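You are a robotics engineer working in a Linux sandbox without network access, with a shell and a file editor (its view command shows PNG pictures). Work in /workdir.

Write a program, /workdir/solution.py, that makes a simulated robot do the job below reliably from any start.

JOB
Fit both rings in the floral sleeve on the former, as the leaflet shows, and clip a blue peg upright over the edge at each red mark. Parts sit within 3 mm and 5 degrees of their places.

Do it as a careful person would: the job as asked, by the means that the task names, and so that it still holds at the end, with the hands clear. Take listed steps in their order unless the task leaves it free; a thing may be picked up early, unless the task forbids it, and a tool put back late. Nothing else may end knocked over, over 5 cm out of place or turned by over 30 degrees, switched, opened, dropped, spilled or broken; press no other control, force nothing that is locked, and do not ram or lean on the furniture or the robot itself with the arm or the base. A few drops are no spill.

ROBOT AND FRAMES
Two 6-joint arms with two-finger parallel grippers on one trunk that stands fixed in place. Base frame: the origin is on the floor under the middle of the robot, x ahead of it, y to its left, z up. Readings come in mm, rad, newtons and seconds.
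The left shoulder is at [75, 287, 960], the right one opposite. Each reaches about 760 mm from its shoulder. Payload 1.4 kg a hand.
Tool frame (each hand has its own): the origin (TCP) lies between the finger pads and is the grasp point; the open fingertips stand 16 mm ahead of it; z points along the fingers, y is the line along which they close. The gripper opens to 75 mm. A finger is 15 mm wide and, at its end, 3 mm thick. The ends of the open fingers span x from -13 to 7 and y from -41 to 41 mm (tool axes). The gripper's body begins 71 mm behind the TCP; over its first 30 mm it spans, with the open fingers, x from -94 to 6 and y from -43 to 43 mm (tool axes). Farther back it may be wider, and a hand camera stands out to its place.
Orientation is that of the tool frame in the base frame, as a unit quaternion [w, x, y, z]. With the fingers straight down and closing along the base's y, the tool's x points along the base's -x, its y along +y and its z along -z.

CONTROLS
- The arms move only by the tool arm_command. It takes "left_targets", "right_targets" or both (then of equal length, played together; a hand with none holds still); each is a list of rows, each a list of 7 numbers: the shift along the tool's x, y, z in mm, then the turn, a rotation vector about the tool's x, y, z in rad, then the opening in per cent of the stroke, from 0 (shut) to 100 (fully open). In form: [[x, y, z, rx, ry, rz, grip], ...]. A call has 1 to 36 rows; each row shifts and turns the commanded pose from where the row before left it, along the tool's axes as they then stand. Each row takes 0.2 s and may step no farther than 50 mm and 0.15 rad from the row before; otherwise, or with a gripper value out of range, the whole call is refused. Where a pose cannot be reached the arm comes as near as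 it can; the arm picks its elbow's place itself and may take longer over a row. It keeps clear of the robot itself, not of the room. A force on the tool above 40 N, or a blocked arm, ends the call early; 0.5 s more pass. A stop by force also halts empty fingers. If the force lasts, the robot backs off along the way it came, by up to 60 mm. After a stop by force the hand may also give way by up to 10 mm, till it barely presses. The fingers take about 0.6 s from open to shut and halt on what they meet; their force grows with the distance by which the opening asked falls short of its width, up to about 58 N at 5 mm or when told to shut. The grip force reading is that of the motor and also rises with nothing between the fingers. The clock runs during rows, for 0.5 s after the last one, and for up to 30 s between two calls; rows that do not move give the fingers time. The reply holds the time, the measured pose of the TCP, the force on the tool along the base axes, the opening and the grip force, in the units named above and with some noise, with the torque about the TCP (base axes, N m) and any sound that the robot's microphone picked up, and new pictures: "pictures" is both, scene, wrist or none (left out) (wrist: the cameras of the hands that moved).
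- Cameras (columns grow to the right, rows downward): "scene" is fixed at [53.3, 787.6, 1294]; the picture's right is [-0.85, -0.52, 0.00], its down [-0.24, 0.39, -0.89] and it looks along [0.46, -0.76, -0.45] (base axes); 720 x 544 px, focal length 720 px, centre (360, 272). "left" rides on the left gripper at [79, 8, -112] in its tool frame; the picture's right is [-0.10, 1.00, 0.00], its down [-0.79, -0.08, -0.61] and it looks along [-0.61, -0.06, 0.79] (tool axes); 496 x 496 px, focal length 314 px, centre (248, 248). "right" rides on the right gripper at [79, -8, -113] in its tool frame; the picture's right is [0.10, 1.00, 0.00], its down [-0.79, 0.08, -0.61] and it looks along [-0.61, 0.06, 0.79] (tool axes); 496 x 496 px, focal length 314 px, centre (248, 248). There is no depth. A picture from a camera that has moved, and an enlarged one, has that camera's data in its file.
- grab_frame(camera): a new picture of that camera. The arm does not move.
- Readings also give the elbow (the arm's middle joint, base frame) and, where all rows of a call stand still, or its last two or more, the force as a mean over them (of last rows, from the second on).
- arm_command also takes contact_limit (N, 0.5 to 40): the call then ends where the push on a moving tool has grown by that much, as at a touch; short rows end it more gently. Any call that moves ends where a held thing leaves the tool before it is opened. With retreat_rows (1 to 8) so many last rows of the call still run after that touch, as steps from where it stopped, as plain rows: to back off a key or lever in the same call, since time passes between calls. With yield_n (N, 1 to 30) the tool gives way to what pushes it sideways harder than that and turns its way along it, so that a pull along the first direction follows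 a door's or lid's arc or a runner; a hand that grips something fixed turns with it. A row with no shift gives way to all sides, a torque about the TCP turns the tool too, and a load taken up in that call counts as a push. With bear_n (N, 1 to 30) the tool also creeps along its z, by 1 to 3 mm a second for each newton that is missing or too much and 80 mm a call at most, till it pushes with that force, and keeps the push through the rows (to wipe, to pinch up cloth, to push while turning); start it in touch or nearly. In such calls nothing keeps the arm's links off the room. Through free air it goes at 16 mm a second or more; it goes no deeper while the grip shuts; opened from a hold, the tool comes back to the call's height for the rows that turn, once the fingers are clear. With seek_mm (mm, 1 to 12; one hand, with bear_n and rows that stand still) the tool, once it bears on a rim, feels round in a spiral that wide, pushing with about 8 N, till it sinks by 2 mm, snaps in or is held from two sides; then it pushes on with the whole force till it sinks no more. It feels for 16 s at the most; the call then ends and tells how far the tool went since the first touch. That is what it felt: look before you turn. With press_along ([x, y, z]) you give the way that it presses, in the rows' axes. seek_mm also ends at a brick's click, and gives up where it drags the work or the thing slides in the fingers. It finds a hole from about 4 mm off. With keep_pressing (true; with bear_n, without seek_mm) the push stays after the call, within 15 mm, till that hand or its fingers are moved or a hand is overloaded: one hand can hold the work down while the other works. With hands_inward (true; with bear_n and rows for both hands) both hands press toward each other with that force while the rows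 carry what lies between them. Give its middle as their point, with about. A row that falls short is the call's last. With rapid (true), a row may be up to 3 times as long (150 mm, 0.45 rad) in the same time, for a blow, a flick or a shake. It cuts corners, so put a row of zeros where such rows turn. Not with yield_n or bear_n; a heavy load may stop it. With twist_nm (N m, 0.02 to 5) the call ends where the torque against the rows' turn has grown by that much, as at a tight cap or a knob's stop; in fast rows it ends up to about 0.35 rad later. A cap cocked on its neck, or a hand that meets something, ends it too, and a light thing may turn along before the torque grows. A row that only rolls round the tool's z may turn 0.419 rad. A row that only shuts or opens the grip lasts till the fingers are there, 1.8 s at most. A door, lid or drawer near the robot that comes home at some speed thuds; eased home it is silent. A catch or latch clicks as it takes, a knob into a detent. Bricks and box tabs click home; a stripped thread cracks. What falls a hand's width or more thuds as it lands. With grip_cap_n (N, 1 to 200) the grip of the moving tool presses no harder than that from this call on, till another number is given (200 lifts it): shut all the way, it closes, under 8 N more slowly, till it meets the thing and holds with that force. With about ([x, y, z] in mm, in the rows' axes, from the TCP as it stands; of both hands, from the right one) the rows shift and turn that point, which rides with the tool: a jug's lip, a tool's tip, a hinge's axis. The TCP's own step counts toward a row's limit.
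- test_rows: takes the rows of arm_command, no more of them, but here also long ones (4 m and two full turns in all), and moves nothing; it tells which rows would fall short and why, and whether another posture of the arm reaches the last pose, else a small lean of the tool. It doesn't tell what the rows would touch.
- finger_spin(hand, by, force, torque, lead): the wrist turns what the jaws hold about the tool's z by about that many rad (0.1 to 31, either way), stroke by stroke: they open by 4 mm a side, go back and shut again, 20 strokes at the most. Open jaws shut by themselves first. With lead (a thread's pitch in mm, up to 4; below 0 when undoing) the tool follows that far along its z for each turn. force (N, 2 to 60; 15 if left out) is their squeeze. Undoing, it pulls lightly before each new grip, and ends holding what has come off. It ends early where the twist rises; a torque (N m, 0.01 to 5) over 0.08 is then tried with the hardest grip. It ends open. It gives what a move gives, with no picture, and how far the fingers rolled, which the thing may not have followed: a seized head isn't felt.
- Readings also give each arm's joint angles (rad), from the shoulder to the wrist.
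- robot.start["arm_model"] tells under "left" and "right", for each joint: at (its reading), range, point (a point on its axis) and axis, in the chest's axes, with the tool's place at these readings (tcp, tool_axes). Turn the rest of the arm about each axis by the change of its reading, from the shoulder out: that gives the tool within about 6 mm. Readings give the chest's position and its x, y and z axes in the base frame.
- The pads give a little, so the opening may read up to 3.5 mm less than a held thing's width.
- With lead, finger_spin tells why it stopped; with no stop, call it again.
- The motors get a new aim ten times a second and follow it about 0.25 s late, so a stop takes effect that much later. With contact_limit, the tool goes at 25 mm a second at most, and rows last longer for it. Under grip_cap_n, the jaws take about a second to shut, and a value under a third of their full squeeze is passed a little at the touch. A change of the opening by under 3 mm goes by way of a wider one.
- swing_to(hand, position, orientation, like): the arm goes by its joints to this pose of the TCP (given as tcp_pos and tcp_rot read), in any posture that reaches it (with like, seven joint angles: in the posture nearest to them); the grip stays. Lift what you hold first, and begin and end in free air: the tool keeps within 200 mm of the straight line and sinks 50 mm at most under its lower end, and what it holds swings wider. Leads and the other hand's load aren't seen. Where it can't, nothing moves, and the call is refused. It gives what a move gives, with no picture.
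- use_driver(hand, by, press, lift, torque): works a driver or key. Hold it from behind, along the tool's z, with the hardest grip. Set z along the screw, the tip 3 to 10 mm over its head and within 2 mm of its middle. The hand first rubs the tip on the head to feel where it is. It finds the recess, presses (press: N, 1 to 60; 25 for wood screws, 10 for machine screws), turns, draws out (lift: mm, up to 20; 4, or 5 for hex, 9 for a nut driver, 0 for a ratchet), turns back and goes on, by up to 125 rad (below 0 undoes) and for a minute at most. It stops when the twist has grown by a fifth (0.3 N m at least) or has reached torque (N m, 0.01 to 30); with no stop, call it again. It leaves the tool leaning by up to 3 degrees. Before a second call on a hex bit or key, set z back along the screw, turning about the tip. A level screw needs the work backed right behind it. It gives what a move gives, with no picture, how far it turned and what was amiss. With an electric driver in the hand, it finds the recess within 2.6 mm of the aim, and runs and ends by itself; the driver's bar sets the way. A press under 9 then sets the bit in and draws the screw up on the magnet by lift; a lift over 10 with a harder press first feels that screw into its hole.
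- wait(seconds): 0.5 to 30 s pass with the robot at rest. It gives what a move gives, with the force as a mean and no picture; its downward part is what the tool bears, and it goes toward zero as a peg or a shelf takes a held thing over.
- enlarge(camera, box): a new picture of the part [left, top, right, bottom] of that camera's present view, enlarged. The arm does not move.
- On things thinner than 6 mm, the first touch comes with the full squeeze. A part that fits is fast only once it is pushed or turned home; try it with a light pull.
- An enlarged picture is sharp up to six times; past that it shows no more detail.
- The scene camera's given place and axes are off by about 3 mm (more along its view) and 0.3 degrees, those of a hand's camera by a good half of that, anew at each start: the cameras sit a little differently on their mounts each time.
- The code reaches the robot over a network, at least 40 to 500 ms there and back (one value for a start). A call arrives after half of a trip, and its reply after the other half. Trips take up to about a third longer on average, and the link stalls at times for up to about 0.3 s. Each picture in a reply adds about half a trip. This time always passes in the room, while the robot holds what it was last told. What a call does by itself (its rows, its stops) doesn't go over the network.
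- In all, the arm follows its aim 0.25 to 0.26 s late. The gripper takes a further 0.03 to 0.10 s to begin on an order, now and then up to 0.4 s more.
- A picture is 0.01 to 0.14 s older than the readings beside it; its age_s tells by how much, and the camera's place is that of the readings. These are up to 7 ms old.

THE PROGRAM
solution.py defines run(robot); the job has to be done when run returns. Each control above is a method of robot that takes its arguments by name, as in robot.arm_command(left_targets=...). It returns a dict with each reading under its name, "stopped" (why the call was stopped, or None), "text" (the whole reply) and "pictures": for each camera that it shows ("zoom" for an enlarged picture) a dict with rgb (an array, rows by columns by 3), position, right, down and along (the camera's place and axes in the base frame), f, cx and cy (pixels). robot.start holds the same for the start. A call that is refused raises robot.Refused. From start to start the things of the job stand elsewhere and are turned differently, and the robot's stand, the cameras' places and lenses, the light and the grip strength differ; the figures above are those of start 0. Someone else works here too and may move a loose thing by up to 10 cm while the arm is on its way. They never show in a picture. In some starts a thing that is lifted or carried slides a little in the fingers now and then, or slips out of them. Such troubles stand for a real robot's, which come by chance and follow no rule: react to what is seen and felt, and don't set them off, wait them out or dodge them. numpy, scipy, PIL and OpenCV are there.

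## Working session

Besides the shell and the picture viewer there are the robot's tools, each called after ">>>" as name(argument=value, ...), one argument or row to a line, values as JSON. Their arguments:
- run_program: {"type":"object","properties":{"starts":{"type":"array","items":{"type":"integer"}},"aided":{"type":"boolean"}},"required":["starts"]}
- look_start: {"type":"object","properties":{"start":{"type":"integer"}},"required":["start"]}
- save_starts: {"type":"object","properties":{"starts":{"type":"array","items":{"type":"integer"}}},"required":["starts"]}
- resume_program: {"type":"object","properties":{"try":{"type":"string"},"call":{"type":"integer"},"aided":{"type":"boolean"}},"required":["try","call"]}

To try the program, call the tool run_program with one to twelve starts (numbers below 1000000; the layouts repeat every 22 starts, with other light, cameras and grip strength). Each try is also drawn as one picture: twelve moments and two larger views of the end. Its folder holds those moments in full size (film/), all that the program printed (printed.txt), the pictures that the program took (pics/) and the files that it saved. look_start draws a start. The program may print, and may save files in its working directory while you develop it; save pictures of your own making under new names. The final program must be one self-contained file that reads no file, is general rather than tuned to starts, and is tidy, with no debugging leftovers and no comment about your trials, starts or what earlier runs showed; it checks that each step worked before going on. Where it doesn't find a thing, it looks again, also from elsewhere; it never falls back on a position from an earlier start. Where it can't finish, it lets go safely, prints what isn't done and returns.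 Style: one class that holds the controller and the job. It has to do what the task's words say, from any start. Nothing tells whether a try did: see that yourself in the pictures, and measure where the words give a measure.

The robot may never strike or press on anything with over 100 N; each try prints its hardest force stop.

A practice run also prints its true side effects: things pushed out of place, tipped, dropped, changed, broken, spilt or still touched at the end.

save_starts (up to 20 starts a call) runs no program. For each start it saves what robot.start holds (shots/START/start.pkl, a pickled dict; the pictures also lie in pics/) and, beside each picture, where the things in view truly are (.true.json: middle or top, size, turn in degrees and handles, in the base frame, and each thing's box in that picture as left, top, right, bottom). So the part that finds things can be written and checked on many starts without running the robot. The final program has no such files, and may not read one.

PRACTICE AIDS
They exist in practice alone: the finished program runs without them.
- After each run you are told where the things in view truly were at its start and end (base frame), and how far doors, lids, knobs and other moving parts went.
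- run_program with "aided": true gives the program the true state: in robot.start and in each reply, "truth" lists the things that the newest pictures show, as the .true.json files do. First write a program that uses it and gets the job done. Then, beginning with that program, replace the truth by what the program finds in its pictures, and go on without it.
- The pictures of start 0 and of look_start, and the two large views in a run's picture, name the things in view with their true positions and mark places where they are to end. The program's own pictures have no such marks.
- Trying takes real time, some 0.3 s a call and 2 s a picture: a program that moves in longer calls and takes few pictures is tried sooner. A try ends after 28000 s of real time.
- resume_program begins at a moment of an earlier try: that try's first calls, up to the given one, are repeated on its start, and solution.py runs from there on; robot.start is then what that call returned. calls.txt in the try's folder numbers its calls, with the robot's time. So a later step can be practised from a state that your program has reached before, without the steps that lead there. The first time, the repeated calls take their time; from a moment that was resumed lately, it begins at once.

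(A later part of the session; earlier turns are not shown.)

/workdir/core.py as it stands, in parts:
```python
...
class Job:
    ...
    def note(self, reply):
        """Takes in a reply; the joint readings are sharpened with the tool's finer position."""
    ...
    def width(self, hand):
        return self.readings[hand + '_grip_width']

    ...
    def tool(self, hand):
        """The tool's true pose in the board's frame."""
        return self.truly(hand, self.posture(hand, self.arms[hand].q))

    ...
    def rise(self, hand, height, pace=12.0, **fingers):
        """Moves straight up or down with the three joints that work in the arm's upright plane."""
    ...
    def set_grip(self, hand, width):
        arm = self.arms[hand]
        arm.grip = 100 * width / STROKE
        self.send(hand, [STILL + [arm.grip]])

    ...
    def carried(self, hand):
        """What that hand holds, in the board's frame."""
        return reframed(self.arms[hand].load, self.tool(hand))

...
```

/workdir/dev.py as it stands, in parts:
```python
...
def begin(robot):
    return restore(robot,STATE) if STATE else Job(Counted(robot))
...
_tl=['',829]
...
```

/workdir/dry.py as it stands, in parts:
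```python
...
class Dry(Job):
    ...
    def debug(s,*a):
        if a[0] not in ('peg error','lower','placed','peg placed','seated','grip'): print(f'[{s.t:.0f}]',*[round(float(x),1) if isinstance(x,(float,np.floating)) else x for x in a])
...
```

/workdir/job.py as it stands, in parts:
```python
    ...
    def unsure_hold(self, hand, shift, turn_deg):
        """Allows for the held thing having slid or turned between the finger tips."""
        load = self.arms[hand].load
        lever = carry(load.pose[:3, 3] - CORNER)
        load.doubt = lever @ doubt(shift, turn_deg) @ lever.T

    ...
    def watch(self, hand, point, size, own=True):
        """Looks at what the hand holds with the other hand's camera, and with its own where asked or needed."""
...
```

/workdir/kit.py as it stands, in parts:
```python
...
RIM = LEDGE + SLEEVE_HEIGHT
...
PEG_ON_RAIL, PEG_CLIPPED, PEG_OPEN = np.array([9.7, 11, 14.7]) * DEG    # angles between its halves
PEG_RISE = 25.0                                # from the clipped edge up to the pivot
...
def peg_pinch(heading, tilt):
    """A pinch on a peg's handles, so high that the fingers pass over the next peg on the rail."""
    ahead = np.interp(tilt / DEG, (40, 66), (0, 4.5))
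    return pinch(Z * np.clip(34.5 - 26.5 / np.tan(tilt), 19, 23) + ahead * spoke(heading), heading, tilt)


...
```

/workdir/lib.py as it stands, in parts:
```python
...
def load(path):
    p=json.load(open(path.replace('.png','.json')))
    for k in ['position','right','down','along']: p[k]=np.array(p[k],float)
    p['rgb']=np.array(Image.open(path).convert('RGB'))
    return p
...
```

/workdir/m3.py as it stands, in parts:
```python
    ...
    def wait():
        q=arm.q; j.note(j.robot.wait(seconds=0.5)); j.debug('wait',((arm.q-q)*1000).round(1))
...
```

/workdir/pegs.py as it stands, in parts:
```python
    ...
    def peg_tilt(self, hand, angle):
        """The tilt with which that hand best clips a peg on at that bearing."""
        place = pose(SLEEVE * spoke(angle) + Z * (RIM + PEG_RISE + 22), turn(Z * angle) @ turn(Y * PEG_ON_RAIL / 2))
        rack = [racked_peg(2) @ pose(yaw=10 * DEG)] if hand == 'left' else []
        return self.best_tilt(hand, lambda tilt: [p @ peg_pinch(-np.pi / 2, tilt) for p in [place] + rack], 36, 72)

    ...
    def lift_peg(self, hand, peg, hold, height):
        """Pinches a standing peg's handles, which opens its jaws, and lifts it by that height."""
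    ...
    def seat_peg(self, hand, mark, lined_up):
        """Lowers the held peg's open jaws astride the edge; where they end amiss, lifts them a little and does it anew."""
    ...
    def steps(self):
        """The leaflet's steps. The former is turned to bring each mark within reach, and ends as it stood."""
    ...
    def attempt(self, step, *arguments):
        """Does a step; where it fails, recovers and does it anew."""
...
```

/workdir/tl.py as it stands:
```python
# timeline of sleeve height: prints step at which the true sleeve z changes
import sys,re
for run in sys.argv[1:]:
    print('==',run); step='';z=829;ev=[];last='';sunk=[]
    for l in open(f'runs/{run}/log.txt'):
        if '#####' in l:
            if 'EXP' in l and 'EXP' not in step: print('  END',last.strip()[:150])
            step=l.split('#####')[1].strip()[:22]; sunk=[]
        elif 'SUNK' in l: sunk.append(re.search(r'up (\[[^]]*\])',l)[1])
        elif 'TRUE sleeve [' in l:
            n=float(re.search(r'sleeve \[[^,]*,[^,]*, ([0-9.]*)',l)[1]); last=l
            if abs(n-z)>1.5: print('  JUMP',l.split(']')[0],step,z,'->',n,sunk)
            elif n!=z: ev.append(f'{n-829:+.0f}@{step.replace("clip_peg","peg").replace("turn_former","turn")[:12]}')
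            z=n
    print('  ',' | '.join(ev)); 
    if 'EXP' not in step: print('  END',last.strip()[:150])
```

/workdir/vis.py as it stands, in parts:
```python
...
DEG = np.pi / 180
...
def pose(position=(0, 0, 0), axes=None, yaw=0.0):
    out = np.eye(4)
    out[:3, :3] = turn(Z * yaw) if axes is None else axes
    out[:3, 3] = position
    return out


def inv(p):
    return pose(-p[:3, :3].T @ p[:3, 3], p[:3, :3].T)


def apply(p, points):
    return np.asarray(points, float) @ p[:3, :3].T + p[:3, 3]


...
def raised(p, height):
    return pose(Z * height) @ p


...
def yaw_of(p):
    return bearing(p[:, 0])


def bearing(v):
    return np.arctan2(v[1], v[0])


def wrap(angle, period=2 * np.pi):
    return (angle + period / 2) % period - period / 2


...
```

```bash
cd /workdir && mkdir -p old8 && cp vis.py arm.py kit.py core.py job.py pegs.py dev.py old8/ && cat >> dev.py <<'E'

def things(j):
    t=j.readings.get('truth',[]); return t.get('things',[]) if isinstance(t,dict) else t
def levers(j):
    t=things(j); r=[x for x in t if x['name']=='spoked ring']
    if not r or r[0]['centre'][2]<880 or 'spoked' not in j.world: return {}
    c=np.array(r[0]['centre']); f=(r[0]['yaw']+90)*DEG
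    return dict(sorted((int(round((wrap(bearing(np.array(x['pivot'])-c)-f)/DEG-20)/40))%9,x['now']) for x in t if x['name']=='blue peg lever' and x['pivot'][2]>880 and np.linalg.norm((x['pivot']-c)[:2])<90))
_lv=['']
_note3=Job.note
def _note4(self,reply):
    r=_note3(self,reply)
    if reply.get('truth') and self.world:
        line=' '.join(f'{k}:{a}' for k,a in levers(self).items() if a<14.6)
        if line and line!=_lv[0]: self.debug('LEVERS',line,'|',' '.join(f.name for f in traceback.extract_stack()[-6:-2])); _lv[0]=line
    return r
Job.note=_note4
E
cat > mf.py <<'E'
def run(robot):
    j=begin(robot)
    key=int(np.asarray(robot.start['pictures']['left']['rgb']).astype(int).sum())
    depth=[-2.5]
    place=Job.peg_place
    def peg_place(self,mark,lean=PEG_CLIPPED/2):
        p=place(self,mark,lean); p[2,3]=RIM+PEG_RISE+depth[0]; return p
    Job.peg_place=peg_place
    grip=Job.check_grip
    def check_grip(self,hand,name,a,b):
        grip(self,hand,name,a,b)
        if name=='post' and len(self.clipped)==4 and key%4==0: self.debug('HOLDING'); self.note(self.robot.wait(seconds=10))
    Job.check_grip=check_grip
    for step in j.steps():
        j.debug_step(step); j.attempt(*step)
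        if len(j.clipped)==6: break
    if _tl[1]>832: return
    hand,mark='right',0; arm=j.arms[hand]; peg=j.clipped[mark]
    tilt=j.peg_tilt(hand,yaw_of(j.peg_place(mark))).tilt
    j.lift_peg(hand,peg,peg_pinch(-np.pi/2,tilt),8); del j.clipped[mark]
    def true_z():
        t=[x for x in things(j) if x['name']=='blue peg']; p=apply(j.board,j.carried(hand).pose[:3,3])
        return min(t,key=lambda x:np.linalg.norm(x['centre']-p))['centre'][2]-905.5
    try:
        for k in range(26):
            depth[0]=-2.5 if k<13 else 1.5
            j.debug('##### EXP',k); z=_tl[1]
            if k%3==0: j.unsure_hold(hand,1.5,2); j.watch(hand,j.peg_place(mark)[:3,3]*[.5,.5,.9],200,own=False)
            j.seat_peg(hand,mark,False)
            z0=true_z(); est=j.carried(hand).pose[2,3]-RIM-PEG_RISE
            j.set_grip(hand,28); z1=true_z()
            j.debug('CYCLE',k,'est',est,'true',z0,z1,'sleeve',z-829,_tl[1]-829)
            if _tl[1]>z+2 or _tl[1]>835: break
            arm.load.pose=inv(j.tool(hand))@raised(j.carried(hand).pose,0.6*(z1+RIM+PEG_RISE-j.carried(hand).pose[2,3]))
            j.rise(hand,8,shut=True)
            if j.width(hand)<3: break
    except Trouble as t: print(t)
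E
python3 build.py mf.py && python3 -c "import ast;ast.parse(open('solution.py').read())" && rm -rf runs/03[0-5]*/pics runs/03[0-5]*/film
```

```text
(no output)
```

>>> run_program(
  starts=[3,9,13,0,10,5,2,17],
  aided=true,
)

```text
start 3: the program ran to its end; ended at 412 s after 358 calls; force stops 0; side effects: none; picture: runs/038_start3/film.png
truly, at the start (base frame, mm): plain ring middle [429.0, 235.0, 767.0], turned -90.0 degrees; floral sleeve middle [534.0, 80.0, 807.0], turned -90.0 degrees; spoked ring middle [529.0, -350.0, 773.0], turned -90.0 degrees; blue peg middle [362.0, -246.0, 806.0], turned 0.0 degrees; blue peg middle [362.0, -277.0, 806.0], turned 0.0 degrees; blue peg middle [362.0, -308.0, 806.0], turned 0.0 degrees; blue peg middle [362.0, -339.0, 806.0], turned 0.0 degrees; blue peg middle [362.0, -370.0, 806.0], turned 0.0 degrees; blue peg middle [362.0, -401.0, 806.0], turned 0.0 degrees; blue peg middle [362.0, -432.0, 806.0], turned 0.0 degrees; blue peg middle [362.0, -463.0, 806.0], turned 0.0 degrees; blue peg middle [362.0, -494.0, 806.0], turned 0.0 degrees; blue peg lever middle [354.0, -339.0, 803.0], turned to 9.7 degrees (shut 0.0, open 15.0); blue peg lever middle [354.0, -308.0, 803.0], turned to 9.7 degrees (shut 0.0, open 15.0); blue peg lever middle [354.0, -370.0, 803.0], turned to 9.7 degrees (shut 0.0, open 15.0); blue peg lever middle [354.0, -277.0, 803.0], turned to 9.7 degrees (shut 0.0, open 15.0)
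truly, at the end (base frame, mm): plain ring middle [535.0, -109.0, 775.0], turned -21.0 degrees; floral sleeve middle [533.0, -110.0, 840.0], turned -9.0 degrees; spoked ring middle [535.0, -106.0, 890.0], turned 31.0 degrees; blue peg middle [362.0, -246.0, 807.0], turned 0.0 degrees; blue peg middle [362.0, -277.0, 807.0], turned 0.0 degrees; blue peg middle [362.0, -308.0, 807.0], turned 0.0 degrees; blue peg middle [475.0, -56.0, 911.0], turned -110.0 degrees; blue peg middle [522.0, -29.0, 909.0], turned -117.0 degrees; blue peg middle [573.0, -37.0, 907.0], turned -117.0 degrees; blue peg middle [608.0, -78.0, 911.0], turned -107.0 degrees; blue peg middle [609.0, -131.0, 915.0], turned -119.0 degrees; blue peg middle [575.0, -173.0, 917.0], turned -121.0 degrees; blue peg lever middle [481.0, -61.0, 908.0], turned to 9.6 degrees (shut 0.0, open 15.0); blue peg lever middle [523.0, -36.0, 907.0], turned to 9.4 degrees (shut 0.0, open 15.0); blue peg lever middle [570.0, -44.0, 905.0], turned to 9.9 degrees (shut 0.0, open 15.0); blue peg lever middle [601.0, -80.0, 908.0], turned to 9.1 degrees (shut 0.0, open 15.0)
truly, parts that move: blue peg lever turns from 0 (shut) to 15 (open) degrees: 9.7 at the start, 9.6 to 9.7 on the way, 9.6 at the end; blue peg lever turns from 0 (shut) to 15 (open) degrees: 9.7 at the start, 9.6 to 9.7 on the way, 9.6 at the end; blue peg lever turns from 0 (shut) to 15 (open) degrees: 9.7 at the start, 9.6 to 9.7 on the way, 9.6 at the end; blue peg lever turns from 0 (shut) to 15 (open) degrees: 9.7 at the start, 9.5 to 9.7 on the way, 9.5 at the end; blue peg lever turns from 0 (shut) to 15 (open) degrees: 9.7 at the start, 9.5 to 9.7 on the way, 9.5 at the end; blue peg lever turns from 0 (shut) to 15 (open) degrees: 9.6 at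 the start, 9.5 to 9.6 on the way, 9.5 at the end; blue peg lever turns from 0 (shut) to 15 (open) degrees: 9.5 at the start, 9.5 to 9.5 on the way, 9.5 at the end; blue peg lever turns from 0 (shut) to 15 (open) degrees: 9.5 at the start, 9.5 to 9.5 on the way, 9.5 at the end

start 9: the program ran to its end; ended at 496 s after 325 calls; force stops 0; side effects: none; picture: runs/038_start9/film.png
truly, at the start (base frame, mm): plain ring middle [479.0, 235.0, 767.0], turned -90.0 degrees; floral sleeve middle [584.0, 80.0, 807.0], turned -90.0 degrees; spoked ring middle [579.0, -350.0, 773.0], turned -90.0 degrees; blue peg middle [412.0, -246.0, 806.0], turned 0.0 degrees; blue peg middle [412.0, -277.0, 806.0], turned 0.0 degrees; blue peg middle [412.0, -308.0, 806.0], turned 0.0 degrees; blue peg middle [412.0, -370.0, 806.0], turned 0.0 degrees; blue peg middle [412.0, -432.0, 806.0], turned 0.0 degrees; blue peg middle [412.0, -463.0, 806.0], turned 0.0 degrees; blue peg middle [412.0, -494.0, 806.0], turned 0.0 degrees; blue peg lever middle [404.0, -494.0, 803.0], turned to 9.7 degrees (shut 0.0, open 15.0); blue peg lever middle [404.0, -463.0, 803.0], turned to 9.7 degrees (shut 0.0, open 15.0); blue peg lever middle [404.0, -432.0, 803.0], turned to 9.7 degrees (shut 0.0, open 15.0); blue peg lever middle [404.0, -401.0, 803.0], turned to 9.7 degrees (shut 0.0, open 15.0); blue peg lever middle [404.0, -370.0, 803.0], turned to 9.7 degrees (shut 0.0, open 15.0); blue peg lever middle [404.0, -339.0, 803.0], turned to 9.7 degrees (shut 0.0, open 15.0)
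truly, at the end (base frame, mm): plain ring middle [582.0, -114.0, 780.0], turned -23.0 degrees; floral sleeve middle [583.0, -110.0, 840.0], turned -9.0 degrees; spoked ring middle [586.0, -106.0, 890.0], turned 30.0 degrees; blue peg middle [412.0, -246.0, 807.0], turned 0.0 degrees; blue peg middle [412.0, -277.0, 807.0], turned 0.0 degrees; blue peg middle [412.0, -308.0, 807.0], turned 0.0 degrees; blue peg middle [526.0, -54.0, 912.0], turned -116.0 degrees; blue peg middle [572.0, -28.0, 909.0], turned -119.0 degrees; blue peg middle [626.0, -38.0, 909.0], turned -112.0 degrees; blue peg middle [659.0, -78.0, 913.0], turned -115.0 degrees; blue peg middle [660.0, -131.0, 915.0], turned -118.0 degrees; blue peg middle [626.0, -171.0, 926.0], turned -121.0 degrees; blue peg lever middle [532.0, -59.0, 909.0], turned to 9.2 degrees (shut 0.0, open 15.0); blue peg lever middle [573.0, -36.0, 907.0], turned to 9.3 degrees (shut 0.0, open 15.0); blue peg lever middle [622.0, -45.0, 907.0], turned to 9.8 degrees (shut 0.0, open 15.0); blue peg lever middle [652.0, -81.0, 911.0], turned to 8.7 degrees (shut 0.0, open 15.0)
truly, parts that move: blue peg lever turns from 0 (shut) to 15 (open) degrees: 9.7 at the start, 9.5 to 9.7 on the way, 9.5 at the end; blue peg lever turns from 0 (shut) to 15 (open) degrees: 9.7 at the start, 9.5 to 9.7 on the way, 9.5 at the end; blue peg lever turns from 0 (shut) to 15 (open) degrees: 9.7 at the start, 9.5 to 9.7 on the way, 9.5 at the end; blue peg lever turns from 0 (shut) to 15 (open) degrees: 9.7 at the start, 9.5 to 9.7 on the way, 9.5 at the end; blue peg lever turns from 0 (shut) to 15 (open) degrees: 9.7 at the start, 9.5 to 9.7 on the way, 9.5 at the end; blue peg lever turns from 0 (shut) to 15 (open) degrees: 9.7 at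 the start, 9.5 to 9.7 on the way, 9.5 at the end; blue peg lever turns from 0 (shut) to 15 (open) degrees: 9.7 at the start, 9.5 to 9.7 on the way, 9.5 at the end; blue peg lever turns from 0 (shut) to 15 (open) degrees: 9.7 at the start, 9.5 to 9.7 on the way, 9.5 at the end

start 13: the program ran to its end; ended at 371 s after 305 calls; force stops 0; side effects: none; picture: runs/038_start13/film.png
truly, at the start (base frame, mm): plain ring middle [529.0, 285.0, 767.0], turned -90.0 degrees; floral sleeve middle [710.0, 136.0, 807.0], turned 165.0 degrees; spoked ring middle [629.0, -300.0, 773.0], turned -90.0 degrees; blue peg middle [462.0, -196.0, 806.0], turned 0.0 degrees; blue peg middle [462.0, -227.0, 806.0], turned 0.0 degrees; blue peg middle [462.0, -258.0, 806.0], turned 0.0 degrees; blue peg middle [462.0, -289.0, 806.0], turned 0.0 degrees; blue peg middle [462.0, -320.0, 806.0], turned 0.0 degrees; blue peg middle [462.0, -351.0, 806.0], turned 0.0 degrees; blue peg middle [462.0, -382.0, 806.0], turned 0.0 degrees; blue peg middle [462.0, -413.0, 806.0], turned 0.0 degrees; blue peg middle [462.0, -444.0, 806.0], turned 0.0 degrees; blue peg lever middle [454.0, -444.0, 803.0], turned to 9.7 degrees (shut 0.0, open 15.0); blue peg lever middle [454.0, -413.0, 803.0], turned to 9.7 degrees (shut 0.0, open 15.0); blue peg lever middle [454.0, -382.0, 803.0], turned to 9.7 degrees (shut 0.0, open 15.0); blue peg lever middle [454.0, -351.0, 803.0], turned to 9.7 degrees (shut 0.0, open 15.0)
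truly, at the end (base frame, mm): plain ring middle [635.0, -59.0, 776.0], turned -27.0 degrees; floral sleeve middle [634.0, -58.0, 834.0], turned -116.0 degrees; spoked ring middle [635.0, -57.0, 889.0], turned 30.0 degrees; blue peg middle [462.0, -196.0, 807.0], turned 0.0 degrees; blue peg middle [462.0, -227.0, 807.0], turned 0.0 degrees; blue peg middle [462.0, -258.0, 807.0], turned 0.0 degrees; blue peg middle [575.0, -7.0, 905.0], turned -114.0 degrees; blue peg middle [622.0, 20.0, 907.0], turned -91.0 degrees; blue peg middle [673.0, 11.0, 907.0], turned -143.0 degrees; blue peg middle [708.0, -29.0, 907.0], turned -98.0 degrees; blue peg middle [709.0, -83.0, 908.0], turned -109.0 degrees; blue peg middle [676.0, -124.0, 910.0], turned -121.0 degrees; blue peg lever middle [581.0, -13.0, 903.0], turned to 11.9 degrees (shut 0.0, open 15.0); blue peg lever middle [624.0, 12.0, 904.0], turned to 10.7 degrees (shut 0.0, open 15.0); blue peg lever middle [669.0, 5.0, 905.0], turned to 10.5 degrees (shut 0.0, open 15.0); blue peg lever middle [701.0, -32.0, 904.0], turned to 11.0 degrees (shut 0.0, open 15.0)
truly, parts that move: blue peg lever turns from 0 (shut) to 15 (open) degrees: 9.7 at the start, 9.6 to 9.7 on the way, 9.6 at the end; blue peg lever turns from 0 (shut) to 15 (open) degrees: 9.7 at the start, 9.5 to 9.7 on the way, 9.5 at the end; blue peg lever turns from 0 (shut) to 15 (open) degrees: 9.7 at the start, 9.5 to 9.7 on the way, 9.5 at the end; blue peg lever turns from 0 (shut) to 15 (open) degrees: 9.7 at the start, 9.5 to 9.7 on the way, 9.5 at the end; blue peg lever turns from 0 (shut) to 15 (open) degrees: 9.7 at the start, 9.5 to 9.7 on the way, 9.5 at the end; blue peg lever turns from 0 (shut) to 15 (open) degrees: 9.7 at the start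, 9.5 to 9.7 on the way, 9.5 at the end; blue peg lever turns from 0 (shut) to 15 (open) degrees: 9.7 at the start, 9.5 to 9.7 on the way, 9.5 at the end; blue peg lever turns from 0 (shut) to 15 (open) degrees: 9.7 at the start, 9.5 to 9.7 on the way, 9.5 at the end

start 0: the program ran to its end; ended at 471 s after 322 calls; force stops 0; side effects: none; picture: runs/038_start0/film.png
truly, at the start (base frame, mm): plain ring middle [529.0, 385.0, 767.0], turned -90.0 degrees; floral sleeve middle [634.0, 230.0, 807.0], turned -90.0 degrees; spoked ring middle [629.0, -200.0, 773.0], turned -90.0 degrees; blue peg middle [462.0, -96.0, 806.0], turned 0.0 degrees; blue peg middle [462.0, -127.0, 806.0], turned 0.0 degrees; blue peg middle [462.0, -158.0, 806.0], turned 0.0 degrees; blue peg middle [462.0, -189.0, 806.0], turned 0.0 degrees; blue peg middle [462.0, -220.0, 806.0], turned 0.0 degrees; blue peg middle [462.0, -251.0, 806.0], turned 0.0 degrees; blue peg middle [462.0, -282.0, 806.0], turned 0.0 degrees; blue peg middle [462.0, -313.0, 806.0], turned 0.0 degrees; blue peg middle [462.0, -344.0, 806.0], turned 0.0 degrees; blue peg lever middle [454.0, -344.0, 803.0], turned to 9.7 degrees (shut 0.0, open 15.0); blue peg lever middle [454.0, -313.0, 803.0], turned to 9.7 degrees (shut 0.0, open 15.0); blue peg lever middle [454.0, -282.0, 803.0], turned to 9.7 degrees (shut 0.0, open 15.0); blue peg lever middle [454.0, -251.0, 803.0], turned to 9.7 degrees (shut 0.0, open 15.0)
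truly, at the end (base frame, mm): plain ring middle [635.0, 41.0, 775.0], turned -28.0 degrees; floral sleeve middle [633.0, 39.0, 834.0], turned -11.0 degrees; spoked ring middle [635.0, 40.0, 889.0], turned 29.0 degrees; blue peg middle [708.0, 14.0, 908.0], turned -157.0 degrees; blue peg middle [622.0, 117.0, 907.0], turned -144.0 degrees; blue peg middle [462.0, -158.0, 807.0], turned 0.0 degrees; blue peg middle [462.0, -189.0, 807.0], turned 0.0 degrees; blue peg middle [462.0, -220.0, 807.0], turned 0.0 degrees; blue peg middle [575.0, 91.0, 905.0], turned -142.0 degrees; blue peg middle [675.0, 107.0, 905.0], turned -136.0 degrees; blue peg middle [708.0, 66.0, 906.0], turned -146.0 degrees; blue peg lever middle [581.0, 86.0, 903.0], turned to 11.6 degrees (shut 0.0, open 15.0); blue peg lever middle [624.0, 110.0, 905.0], turned to 9.8 degrees (shut 0.0, open 15.0); blue peg lever middle [671.0, 100.0, 903.0], turned to 10.0 degrees (shut 0.0, open 15.0); blue peg lever middle [701.0, 64.0, 904.0], turned to 9.8 degrees (shut 0.0, open 15.0); blue peg lever middle [670.0, -20.0, 906.0], turned to 10.6 degrees (shut 0.0, open 15.0)
truly, parts that move: blue peg lever turns from 0 (shut) to 15 (open) degrees: 9.7 at the start, 9.5 to 9.7 on the way, 9.5 at the end; blue peg lever turns from 0 (shut) to 15 (open) degrees: 9.7 at the start, 9.5 to 9.7 on the way, 9.5 at the end; blue peg lever turns from 0 (shut) to 15 (open) degrees: 9.7 at the start, 9.5 to 9.7 on the way, 9.5 at the end; blue peg lever turns from 0 (shut) to 15 (open) degrees: 9.7 at the start, 9.5 to 9.7 on the way, 9.5 at the end; blue peg lever turns from 0 (shut) to 15 (open) degrees: 9.7 at the start, 9.6 to 9.7 on the way, 9.6 at the end; blue peg lever turns from 0 (shut) to 15 (open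) degrees: 9.7 at the start, 9.5 to 9.7 on the way, 9.5 at the end; blue peg lever turns from 0 (shut) to 15 (open) degrees: 9.7 at the start, 9.5 to 9.7 on the way, 9.5 at the end; blue peg lever turns from 0 (shut) to 15 (open) degrees: 9.7 at the start, 9.5 to 9.7 on the way, 9.5 at the end

start 10: the program ran to its end; ended at 563 s after 440 calls; force stops 0; side effects: none; picture: runs/038_start10/film.png
truly, at the start (base frame, mm): plain ring middle [429.0, 235.0, 767.0], turned -90.0 degrees; floral sleeve middle [534.0, 80.0, 807.0], turned -90.0 degrees; spoked ring middle [529.0, -350.0, 773.0], turned -90.0 degrees; blue peg middle [362.0, -246.0, 806.0], turned 0.0 degrees; blue peg middle [362.0, -277.0, 806.0], turned 0.0 degrees; blue peg middle [362.0, -308.0, 806.0], turned 0.0 degrees; blue peg middle [362.0, -339.0, 806.0], turned 0.0 degrees; blue peg middle [362.0, -370.0, 806.0], turned 0.0 degrees; blue peg middle [362.0, -401.0, 806.0], turned 0.0 degrees; blue peg middle [362.0, -432.0, 806.0], turned 0.0 degrees; blue peg middle [362.0, -463.0, 806.0], turned 0.0 degrees; blue peg middle [362.0, -494.0, 806.0], turned 0.0 degrees; blue peg lever middle [354.0, -494.0, 803.0], turned to 9.7 degrees (shut 0.0, open 15.0); blue peg lever middle [354.0, -463.0, 803.0], turned to 9.7 degrees (shut 0.0, open 15.0); blue peg lever middle [354.0, -432.0, 803.0], turned to 9.7 degrees (shut 0.0, open 15.0); blue peg lever middle [354.0, -401.0, 803.0], turned to 9.7 degrees (shut 0.0, open 15.0)
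truly, at the end (base frame, mm): plain ring middle [534.0, -110.0, 775.0], turned -21.0 degrees; floral sleeve middle [531.0, -111.0, 841.0], turned -19.0 degrees; spoked ring middle [533.0, -107.0, 890.0], turned 31.0 degrees; blue peg middle [362.0, -246.0, 807.0], turned 0.0 degrees; blue peg middle [362.0, -277.0, 807.0], turned 0.0 degrees; blue peg middle [362.0, -308.0, 807.0], turned 0.0 degrees; blue peg middle [472.0, -57.0, 910.0], turned -114.0 degrees; blue peg middle [518.0, -29.0, 909.0], turned -127.0 degrees; blue peg middle [572.0, -37.0, 910.0], turned -134.0 degrees; blue peg middle [606.0, -76.0, 912.0], turned -124.0 degrees; blue peg middle [608.0, -129.0, 914.0], turned -120.0 degrees; blue peg middle [574.0, -172.0, 925.0], turned -29.0 degrees; blue peg lever middle [478.0, -62.0, 908.0], turned to 9.3 degrees (shut 0.0, open 15.0); blue peg lever middle [519.0, -37.0, 907.0], turned to 8.9 degrees (shut 0.0, open 15.0); blue peg lever middle [568.0, -44.0, 908.0], turned to 8.9 degrees (shut 0.0, open 15.0); blue peg lever middle [599.0, -79.0, 909.0], turned to 9.5 degrees (shut 0.0, open 15.0)
truly, parts that move: blue peg lever turns from 0 (shut) to 15 (open) degrees: 9.7 at the start, 9.7 to 9.7 on the way, 9.7 at the end; blue peg lever turns from 0 (shut) to 15 (open) degrees: 9.7 at the start, 9.7 to 9.7 on the way, 9.7 at the end; blue peg lever turns from 0 (shut) to 15 (open) degrees: 9.7 at the start, 9.7 to 9.7 on the way, 9.7 at the end; blue peg lever turns from 0 (shut) to 15 (open) degrees: 9.7 at the start, 9.7 to 9.7 on the way, 9.7 at the end; blue peg lever turns from 0 (shut) to 15 (open) degrees: 9.7 at the start, 9.5 to 9.7 on the way, 9.5 at the end; blue peg lever turns from 0 (shut) to 15 (open) degrees: 9.7 at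 the start, 9.5 to 9.7 on the way, 9.5 at the end; blue peg lever turns from 0 (shut) to 15 (open) degrees: 9.7 at the start, 9.5 to 9.7 on the way, 9.5 at the end; blue peg lever turns from 0 (shut) to 15 (open) degrees: 9.7 at the start, 9.5 to 9.7 on the way, 9.5 at the end
fit_sleeve: the sleeve is not in its place

start 5: the program ran to its end; ended at 601 s after 356 calls; force stops 0; side effects: none; picture: runs/038_start5/film.png
truly, at the start (base frame, mm): plain ring middle [529.0, 285.0, 767.0], turned -90.0 degrees; floral sleeve middle [634.0, 130.0, 807.0], turned -90.0 degrees; spoked ring middle [629.0, -300.0, 773.0], turned -90.0 degrees; blue peg middle [462.0, -196.0, 806.0], turned 0.0 degrees; blue peg middle [462.0, -227.0, 806.0], turned 0.0 degrees; blue peg middle [462.0, -258.0, 806.0], turned 0.0 degrees; blue peg middle [462.0, -289.0, 806.0], turned 0.0 degrees; blue peg middle [462.0, -320.0, 806.0], turned 0.0 degrees; blue peg middle [462.0, -351.0, 806.0], turned 0.0 degrees; blue peg middle [462.0, -382.0, 806.0], turned 0.0 degrees; blue peg middle [462.0, -413.0, 806.0], turned 0.0 degrees; blue peg middle [462.0, -444.0, 806.0], turned 0.0 degrees; blue peg lever middle [454.0, -444.0, 803.0], turned to 9.7 degrees (shut 0.0, open 15.0); blue peg lever middle [454.0, -413.0, 803.0], turned to 9.7 degrees (shut 0.0, open 15.0); blue peg lever middle [454.0, -382.0, 803.0], turned to 9.7 degrees (shut 0.0, open 15.0); blue peg lever middle [454.0, -196.0, 803.0], turned to 9.7 degrees (shut 0.0, open 15.0)
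truly, at the end (base frame, mm): plain ring middle [632.0, -61.0, 775.0], turned -26.0 degrees; floral sleeve middle [631.0, -63.0, 837.0], turned -1.0 degrees; spoked ring middle [633.0, -60.0, 889.0], turned 29.0 degrees; blue peg middle [462.0, -196.0, 807.0], turned 0.0 degrees; blue peg middle [462.0, -227.0, 807.0], turned 0.0 degrees; blue peg middle [462.0, -258.0, 807.0], turned 0.0 degrees; blue peg middle [574.0, -9.0, 909.0], turned -134.0 degrees; blue peg middle [622.0, 17.0, 909.0], turned -137.0 degrees; blue peg middle [673.0, 7.0, 907.0], turned -143.0 degrees; blue peg middle [707.0, -33.0, 908.0], turned -144.0 degrees; blue peg middle [707.0, -86.0, 910.0], turned -142.0 degrees; blue peg middle [673.0, -127.0, 913.0], turned -133.0 degrees; blue peg lever middle [580.0, -14.0, 906.0], turned to 10.5 degrees (shut 0.0, open 15.0); blue peg lever middle [623.0, 10.0, 906.0], turned to 9.2 degrees (shut 0.0, open 15.0); blue peg lever middle [669.0, 1.0, 905.0], turned to 9.2 degrees (shut 0.0, open 15.0); blue peg lever middle [700.0, -36.0, 906.0], turned to 8.9 degrees (shut 0.0, open 15.0)
truly, parts that move: blue peg lever turns from 0 (shut) to 15 (open) degrees: 9.7 at the start, 9.5 to 9.7 on the way, 9.5 at the end; blue peg lever turns from 0 (shut) to 15 (open) degrees: 9.7 at the start, 9.5 to 9.7 on the way, 9.5 at the end; blue peg lever turns from 0 (shut) to 15 (open) degrees: 9.7 at the start, 9.5 to 9.7 on the way, 9.5 at the end; blue peg lever turns from 0 (shut) to 15 (open) degrees: 9.7 at the start, 9.5 to 9.7 on the way, 9.5 at the end; blue peg lever turns from 0 (shut) to 15 (open) degrees: 9.7 at the start, 9.5 to 9.7 on the way, 9.5 at the end; blue peg lever turns from 0 (shut) to 15 (open) degrees: 9.7 at the start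, 9.5 to 9.7 on the way, 9.5 at the end; blue peg lever turns from 0 (shut) to 15 (open) degrees: 9.7 at the start, 9.5 to 9.7 on the way, 9.5 at the end; blue peg lever turns from 0 (shut) to 15 (open) degrees: 9.7 at the start, 9.5 to 9.7 on the way, 9.5 at the end

start 2: the program ran to its end; ended at 499 s after 399 calls; force stops 0; side effects: pg peg5 is still touched; pg peg5 jaw is still touched; picture: runs/038_start2/film.png
truly, at the start (base frame, mm): plain ring middle [529.0, 335.0, 767.0], turned -90.0 degrees; floral sleeve middle [634.0, 180.0, 807.0], turned -90.0 degrees; spoked ring middle [629.0, -250.0, 773.0], turned -90.0 degrees; blue peg middle [462.0, -146.0, 806.0], turned 0.0 degrees; blue peg middle [462.0, -177.0, 806.0], turned 0.0 degrees; blue peg middle [462.0, -208.0, 806.0], turned 0.0 degrees; blue peg middle [462.0, -239.0, 806.0], turned 0.0 degrees; blue peg middle [462.0, -270.0, 806.0], turned 0.0 degrees; blue peg middle [462.0, -301.0, 806.0], turned 0.0 degrees; blue peg middle [462.0, -332.0, 806.0], turned 0.0 degrees; blue peg middle [462.0, -363.0, 806.0], turned 0.0 degrees; blue peg middle [462.0, -394.0, 806.0], turned 0.0 degrees; blue peg lever middle [454.0, -394.0, 803.0], turned to 9.7 degrees (shut 0.0, open 15.0); blue peg lever middle [454.0, -363.0, 803.0], turned to 9.7 degrees (shut 0.0, open 15.0); blue peg lever middle [454.0, -332.0, 803.0], turned to 9.7 degrees (shut 0.0, open 15.0); blue peg lever middle [454.0, -146.0, 803.0], turned to 9.7 degrees (shut 0.0, open 15.0)
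truly, at the end (base frame, mm): plain ring middle [635.0, -9.0, 775.0], turned -24.0 degrees; floral sleeve middle [633.0, -10.0, 834.0], turned -13.0 degrees; spoked ring middle [635.0, -9.0, 889.0], turned 29.0 degrees; blue peg middle [708.0, -36.0, 907.0], turned 129.0 degrees; blue peg middle [624.0, 68.0, 907.0], turned -168.0 degrees; blue peg middle [462.0, -208.0, 808.0], turned 0.0 degrees; blue peg middle [462.0, -239.0, 808.0], turned 0.0 degrees; blue peg middle [462.0, -270.0, 808.0], turned 0.0 degrees; blue peg middle [574.0, 41.0, 913.0], turned 143.0 degrees; blue peg middle [676.0, 57.0, 907.0], turned 163.0 degrees; blue peg middle [709.0, 16.0, 908.0], turned 140.0 degrees; blue peg middle [674.0, -77.0, 908.0], turned -156.0 degrees; blue peg lever middle [580.0, 36.0, 911.0], turned to 15.0 degrees (shut 0.0, open 15.0); blue peg lever middle [624.0, 60.0, 904.0], turned to 10.6 degrees (shut 0.0, open 15.0); blue peg lever middle [671.0, 51.0, 904.0], turned to 9.9 degrees (shut 0.0, open 15.0); blue peg lever middle [701.0, 14.0, 905.0], turned to 9.5 degrees (shut 0.0, open 15.0)
truly, parts that move: blue peg lever turns from 0 (shut) to 15 (open) degrees: 9.7 at the start, 9.6 to 9.7 on the way, 9.6 at the end; blue peg lever turns from 0 (shut) to 15 (open) degrees: 9.7 at the start, 9.5 to 9.7 on the way, 9.5 at the end; blue peg lever turns from 0 (shut) to 15 (open) degrees: 9.7 at the start, 9.5 to 9.7 on the way, 9.5 at the end; blue peg lever turns from 0 (shut) to 15 (open) degrees: 9.7 at the start, 9.5 to 9.7 on the way, 9.5 at the end; blue peg lever turns from 0 (shut) to 15 (open) degrees: 9.7 at the start, 9.5 to 9.7 on the way, 9.5 at the end; blue peg lever turns from 0 (shut) to 15 (open) degrees: 9.7 at the start, 9.5 to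 9.7 on the way, 9.5 at the end; blue peg lever turns from 0 (shut) to 15 (open) degrees: 9.7 at the start, 9.5 to 9.7 on the way, 9.5 at the end; blue peg lever turns from 0 (shut) to 15 (open) degrees: 9.7 at the start, 9.5 to 9.7 on the way, 9.5 at the end

start 17: the program ran to its end; ended at 499 s after 363 calls; force stops 0; side effects: none; picture: runs/038_start17/film.png
truly, at the start (base frame, mm): plain ring middle [429.0, 235.0, 767.0], turned -90.0 degrees; floral sleeve middle [534.0, 80.0, 807.0], turned -90.0 degrees; spoked ring middle [529.0, -350.0, 773.0], turned -90.0 degrees; blue peg middle [362.0, -246.0, 806.0], turned 0.0 degrees; blue peg middle [362.0, -277.0, 806.0], turned 0.0 degrees; blue peg middle [362.0, -308.0, 806.0], turned 0.0 degrees; blue peg middle [362.0, -339.0, 806.0], turned 0.0 degrees; blue peg middle [362.0, -370.0, 806.0], turned 0.0 degrees; blue peg middle [362.0, -401.0, 806.0], turned 0.0 degrees; blue peg middle [362.0, -432.0, 806.0], turned 0.0 degrees; blue peg middle [362.0, -463.0, 806.0], turned 0.0 degrees; blue peg middle [362.0, -494.0, 806.0], turned 0.0 degrees; blue peg lever middle [354.0, -494.0, 803.0], turned to 9.7 degrees (shut 0.0, open 15.0); blue peg lever middle [354.0, -463.0, 803.0], turned to 9.7 degrees (shut 0.0, open 15.0); blue peg lever middle [354.0, -432.0, 803.0], turned to 9.7 degrees (shut 0.0, open 15.0); blue peg lever middle [354.0, -401.0, 803.0], turned to 9.7 degrees (shut 0.0, open 15.0)
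truly, at the end (base frame, mm): plain ring middle [534.0, -109.0, 775.0], turned -21.0 degrees; floral sleeve middle [533.0, -110.0, 836.0], turned -11.0 degrees; spoked ring middle [535.0, -108.0, 889.0], turned 29.0 degrees; blue peg middle [362.0, -246.0, 807.0], turned 0.0 degrees; blue peg middle [362.0, -277.0, 807.0], turned 0.0 degrees; blue peg middle [362.0, -308.0, 807.0], turned 0.0 degrees; blue peg middle [476.0, -56.0, 908.0], turned -125.0 degrees; blue peg middle [523.0, -30.0, 908.0], turned -131.0 degrees; blue peg middle [575.0, -40.0, 906.0], turned -143.0 degrees; blue peg middle [609.0, -81.0, 910.0], turned -132.0 degrees; blue peg middle [609.0, -133.0, 911.0], turned -138.0 degrees; blue peg middle [575.0, -175.0, 913.0], turned -126.0 degrees; blue peg lever middle [482.0, -62.0, 905.0], turned to 10.4 degrees (shut 0.0, open 15.0); blue peg lever middle [524.0, -38.0, 906.0], turned to 9.2 degrees (shut 0.0, open 15.0); blue peg lever middle [571.0, -47.0, 904.0], turned to 9.4 degrees (shut 0.0, open 15.0); blue peg lever middle [602.0, -84.0, 907.0], turned to 8.5 degrees (shut 0.0, open 15.0)
truly, parts that move: blue peg lever turns from 0 (shut) to 15 (open) degrees: 9.7 at the start, 9.5 to 9.7 on the way, 9.5 at the end; blue peg lever turns from 0 (shut) to 15 (open) degrees: 9.7 at the start, 9.5 to 9.7 on the way, 9.5 at the end; blue peg lever turns from 0 (shut) to 15 (open) degrees: 9.7 at the start, 9.5 to 9.7 on the way, 9.5 at the end; blue peg lever turns from 0 (shut) to 15 (open) degrees: 9.7 at the start, 9.5 to 9.7 on the way, 9.5 at the end; blue peg lever turns from 0 (shut) to 15 (open) degrees: 9.7 at the start, 9.6 to 9.7 on the way, 9.6 at the end; blue peg lever turns from 0 (shut) to 15 (open) degrees: 9.7 at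 the start, 9.5 to 9.7 on the way, 9.5 at the end; blue peg lever turns from 0 (shut) to 15 (open) degrees: 9.7 at the start, 9.6 to 9.7 on the way, 9.6 at the end; blue peg lever turns from 0 (shut) to 15 (open) degrees: 9.7 at the start, 9.5 to 9.7 on the way, 9.5 at the end
```

```bash
cd /workdir; cat > cy.py <<'E'
import sys,re,glob
for d in sorted(glob.glob(f'runs/{sys.argv[1]}_*')):
    out=[];last=''
    for l in open(d+'/log.txt'):
        if 'TRUE sleeve' in l and not out: last=re.sub(r'.*sleeve \[[^,]*,[^,]*, ([0-9]*).*\] ',r'\1 ',l.strip())
        if 'CYCLE' in l:
            w=l.split(); i=w.index('true'); out.append(f"{w[3]}:{float(w[i+1]):+.0f}{float(w[i+2]):+.0f}"+(f"[{w[i+4][:-2]}>{w[i+5][:-2]}]" if w[i+4]!=w[i+5] else ''))
    print(d[5:],last,'\n   ',' '.join(out))
E
python3 cy.py 038; python3 tl.py 038_start{9,13,0} | grep JUMP; grep -E 'LEVERS|#####|HOLD' runs/038_start2/log.txt | sed -n '/turn_former/,$p' | cut -c1-120 | head -70
```

```text
038_start0 834 0:-0.5 4:+3.5 5:+2.5 6:+0.5 7:-0.5 8:+1.5 
    
038_start10 830 0:-2.5 4:-0.5 5:-2.5 6:-1.5 7:-1.5 8:-2.5 
    0:-4-2 1:-4-4 2:-2-2[1>2] 3:-2-2[2>3] 4:-2-2 5:-2-2 6:-4-4[3>4] 7:-2-2 8:-2+4[4>12]
038_start13 834 0:-0.5 4:+4.5 5:+2.5 6:+1.5 7:+1.5 8:+1.5 
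    
038_start17 830 0:-2.5 4:-0.5 5:-0.5 6:+0.5 7:-3.5 8:-1.5 
    0:-2-2 1:-2-2 2:-2-2[1>2] 3:-2-2 4:-2-0 5:-2-2 6:-4-2 7:-2-2 8:-0-0[3>4] 9:-0+2[4>7]
038_start2 830 0:-2.5 4:-1.5 5:-1.5 6:-1.5 7:-2.5 8:-2.5 
    0:-2-2 1:-4-4 2:-4-4[1>2] 3:-4-4 4:-2-2 5:-4-2 6:-2-2 7:-2-2 8:-4-4 9:-2-2 10:-2-2 11:-2-2 12:-2-2 13:+0+2 14:+2+0 15:+2+2[4>5]
038_start3 830 0:-3.5 4:-0.5 5:+0.5 6:-0.5 7:-2.5 8:-1.5 
    0:-4-4 1:-2-2 2:-0-0 3:-2-2 4:-2+6[3>11]
038_start5 830 0:-2.5 4:-1.5 5:-1.5 6:-1.5 7:-2.5 8:-1.5 
    0:-2-2 1:-4-4 2:-0-2 3:-2-2[1>2] 4:-2-2 5:-2-2 6:-0-2 7:-2-0[2>3] 8:-2+4[3>8]
038_start9 840 0:+6.5 4:+20.5 5:+9.5 6:+7.5 7:+3.5 8:+3.5 
    0:-2+6[1>11]
  JUMP [325 t494 EXP 0 830.0 -> 840.0 ['[ 0.7  0.9 -0.2]']
  JUMP [301 t367 clip_peg right 0 830.0 -> 834.0 ['[-1.1  0.2 -1.1]']
  JUMP [318 t466 clip_peg right 0 830.0 -> 834.0 ['[-0.8 -0.2 -1.1]']
[128 t141] ##### turn_former right 2 3.32
[138 t156] ##### clip_peg right 4
[158 t185] LEVERS 4:11.4 | clip_peg release_peg let_go set_grip
[162 t188] ##### turn_former left 2 2.09
[170 t205] LEVERS 4:11.3 | attempt turn_former follow play
[173 t208] ##### clip_peg left 5
[190 t231] LEVERS 4:11.4 5:11.1 | clip_peg release_peg let_go set_grip
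[194 t234] ##### clip_peg right 6
[195 t238] LEVERS 5:11.1 | stand_by travel follow play
[202 t257] LEVERS 4:11.4 5:11.1 | bring_peg travel follow play
[214 t268] LEVERS 4:11.7 5:11.0 6:11.4 | clip_peg release_peg let_go set_grip
[218 t270] ##### turn_former right 0 3.32
[228 t285] LEVERS 4:11.6 5:10.9 6:11.3 | attempt turn_former follow play
[231 t287] ##### clip_peg right 7
[251 t316] LEVERS 4:12.1 5:11.1 6:10.9 7:12.2 | clip_peg release_peg let_go set_grip
[255 t318] ##### turn_former left 0 2.09
[256 t323] LEVERS 6:10.9 7:12.2 | stand_by travel follow play
[257 t326] LEVERS 4:12.1 5:11.1 6:10.9 7:12.2 | turn_former travel follow play
[261 t331] LEVERS 4:12.1 5:11.0 6:10.9 7:12.2 | run attempt turn_former set_grip
[262 t335] LEVERS 4:11.9 5:11.0 6:10.8 7:12.0 | attempt turn_former follow play
[265 t337] ##### clip_peg left 8
[272 t351] LEVERS 5:11.0 6:10.8 7:12.1 | bring_peg travel follow play
[282 t360] LEVERS 5:10.9 6:10.8 7:12.0 | seat_peg sink follow play
[283 t362] LEVERS 5:11.2 6:10.7 7:11.6 8:12.6 | clip_peg release_peg let_go set_grip
[287 t364] ##### clip_peg right 0
[288 t368] LEVERS 8:12.6 | stand_by travel follow play
[295 t386] LEVERS 6:10.7 7:11.6 8:12.5 | bring_peg travel follow play
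[303 t393] LEVERS 6:10.6 7:11.5 8:12.4 | seat_peg sink follow play
[304 t394] LEVERS 0:12.9 6:10.7 7:11.3 8:12.1 | clip_peg release_peg let_go set_grip
[313 t403] LEVERS 6:10.6 7:11.4 8:12.2 | lift_peg rise follow play
[313 t403] ##### EXP 0
[314 t404] LEVERS 6:10.6 7:11.4 8:12.3 | <module> run watch look
[316 t406] LEVERS 6:10.5 7:11.5 8:12.4 | seat_peg settle follow play
[317 t407] LEVERS 6:10.5 7:11.3 8:12.2 | seat_peg sink follow play
[318 t408] LEVERS 0:13.1 6:10.5 7:11.1 8:12.0 | _run_code <module> run set_grip
[319 t410] LEVERS 6:10.5 7:11.2 8:12.1 | run rise follow play
[319 t410] ##### EXP 1
[320 t410] LEVERS 6:10.5 7:11.2 8:12.2 | seat_peg settle follow play
[321 t411] LEVERS 6:10.5 7:11.2 8:12.1 | seat_peg settle follow play
[322 t413] LEVERS 6:10.4 7:11.2 8:12.1 | seat_peg sink follow play
[323 t414] LEVERS 0:13.9 6:10.5 7:11.0 8:11.8 | _run_code <module> run set_grip
[324 t415] LEVERS 6:10.4 7:11.1 8:11.9 | run rise follow play
[324 t415] ##### EXP 2
[325 t416] LEVERS 6:10.4 7:11.1 8:12.0 | seat_peg settle follow play
[326 t417] LEVERS 6:10.4 7:11.1 8:11.9 | seat_peg settle follow play
[327 t418] LEVERS 6:10.4 7:11.0 8:11.8 | seat_peg sink follow play
[328 t419] LEVERS 0:13.5 6:10.4 7:10.9 8:11.6 | _run_code <module> run set_grip
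[329 t421] LEVERS 6:10.3 7:11.0 8:11.8 | run rise follow play
[329 t421] ##### EXP 3
[332 t423] LEVERS 6:10.3 7:10.9 8:11.8 | seat_peg settle follow play
[333 t425] LEVERS 6:10.2 7:10.9 8:11.6 | seat_peg sink follow play
[334 t426] LEVERS 0:13.4 6:10.3 7:10.7 8:11.4 | _run_code <module> run set_grip
[335 t427] LEVERS 6:10.2 7:10.8 8:11.6 | run rise follow play
[335 t427] ##### EXP 4
[338 t430] LEVERS 0:13.1 6:10.2 7:10.6 8:11.2 | _run_code <module> run set_grip
[339 t432] LEVERS 6:10.2 7:10.7 8:11.3 | run rise follow play
[339 t432] ##### EXP 5
[340 t433] LEVERS 6:10.2 7:10.7 8:11.5 | seat_peg settle follow play
[341 t434] LEVERS 6:10.1 7:10.7 8:11.5 | seat_peg sink follow play
[342 t435] LEVERS 0:13.1 6:10.2 7:10.5 8:11.2 | _run_code <module> run set_grip
[343 t437] LEVERS 6:10.1 7:10.6 8:11.2 | run rise follow play
[343 t437] ##### EXP 6
[348 t442] LEVERS 6:10.1 7:10.6 8:11.3 | seat_peg sink follow play
[349 t443] LEVERS 0:12.8 6:10.1 7:10.5 8:11.1 | _run_code <module> run set_grip
[350 t444] LEVERS 6:10.1 7:10.6 8:11.3 | run rise follow play
[350 t444] ##### EXP 7
[352 t446] LEVERS 6:10.0 7:10.6 8:11.3 | seat_peg sink follow play
[353 t447] LEVERS 0:12.7 6:10.1 7:10.4 8:11.0 | _run_code <module> run set_grip
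[354 t448] LEVERS 6:10.0 7:10.5 8:11.1 | run rise follow play
[354 t448] ##### EXP 8
```

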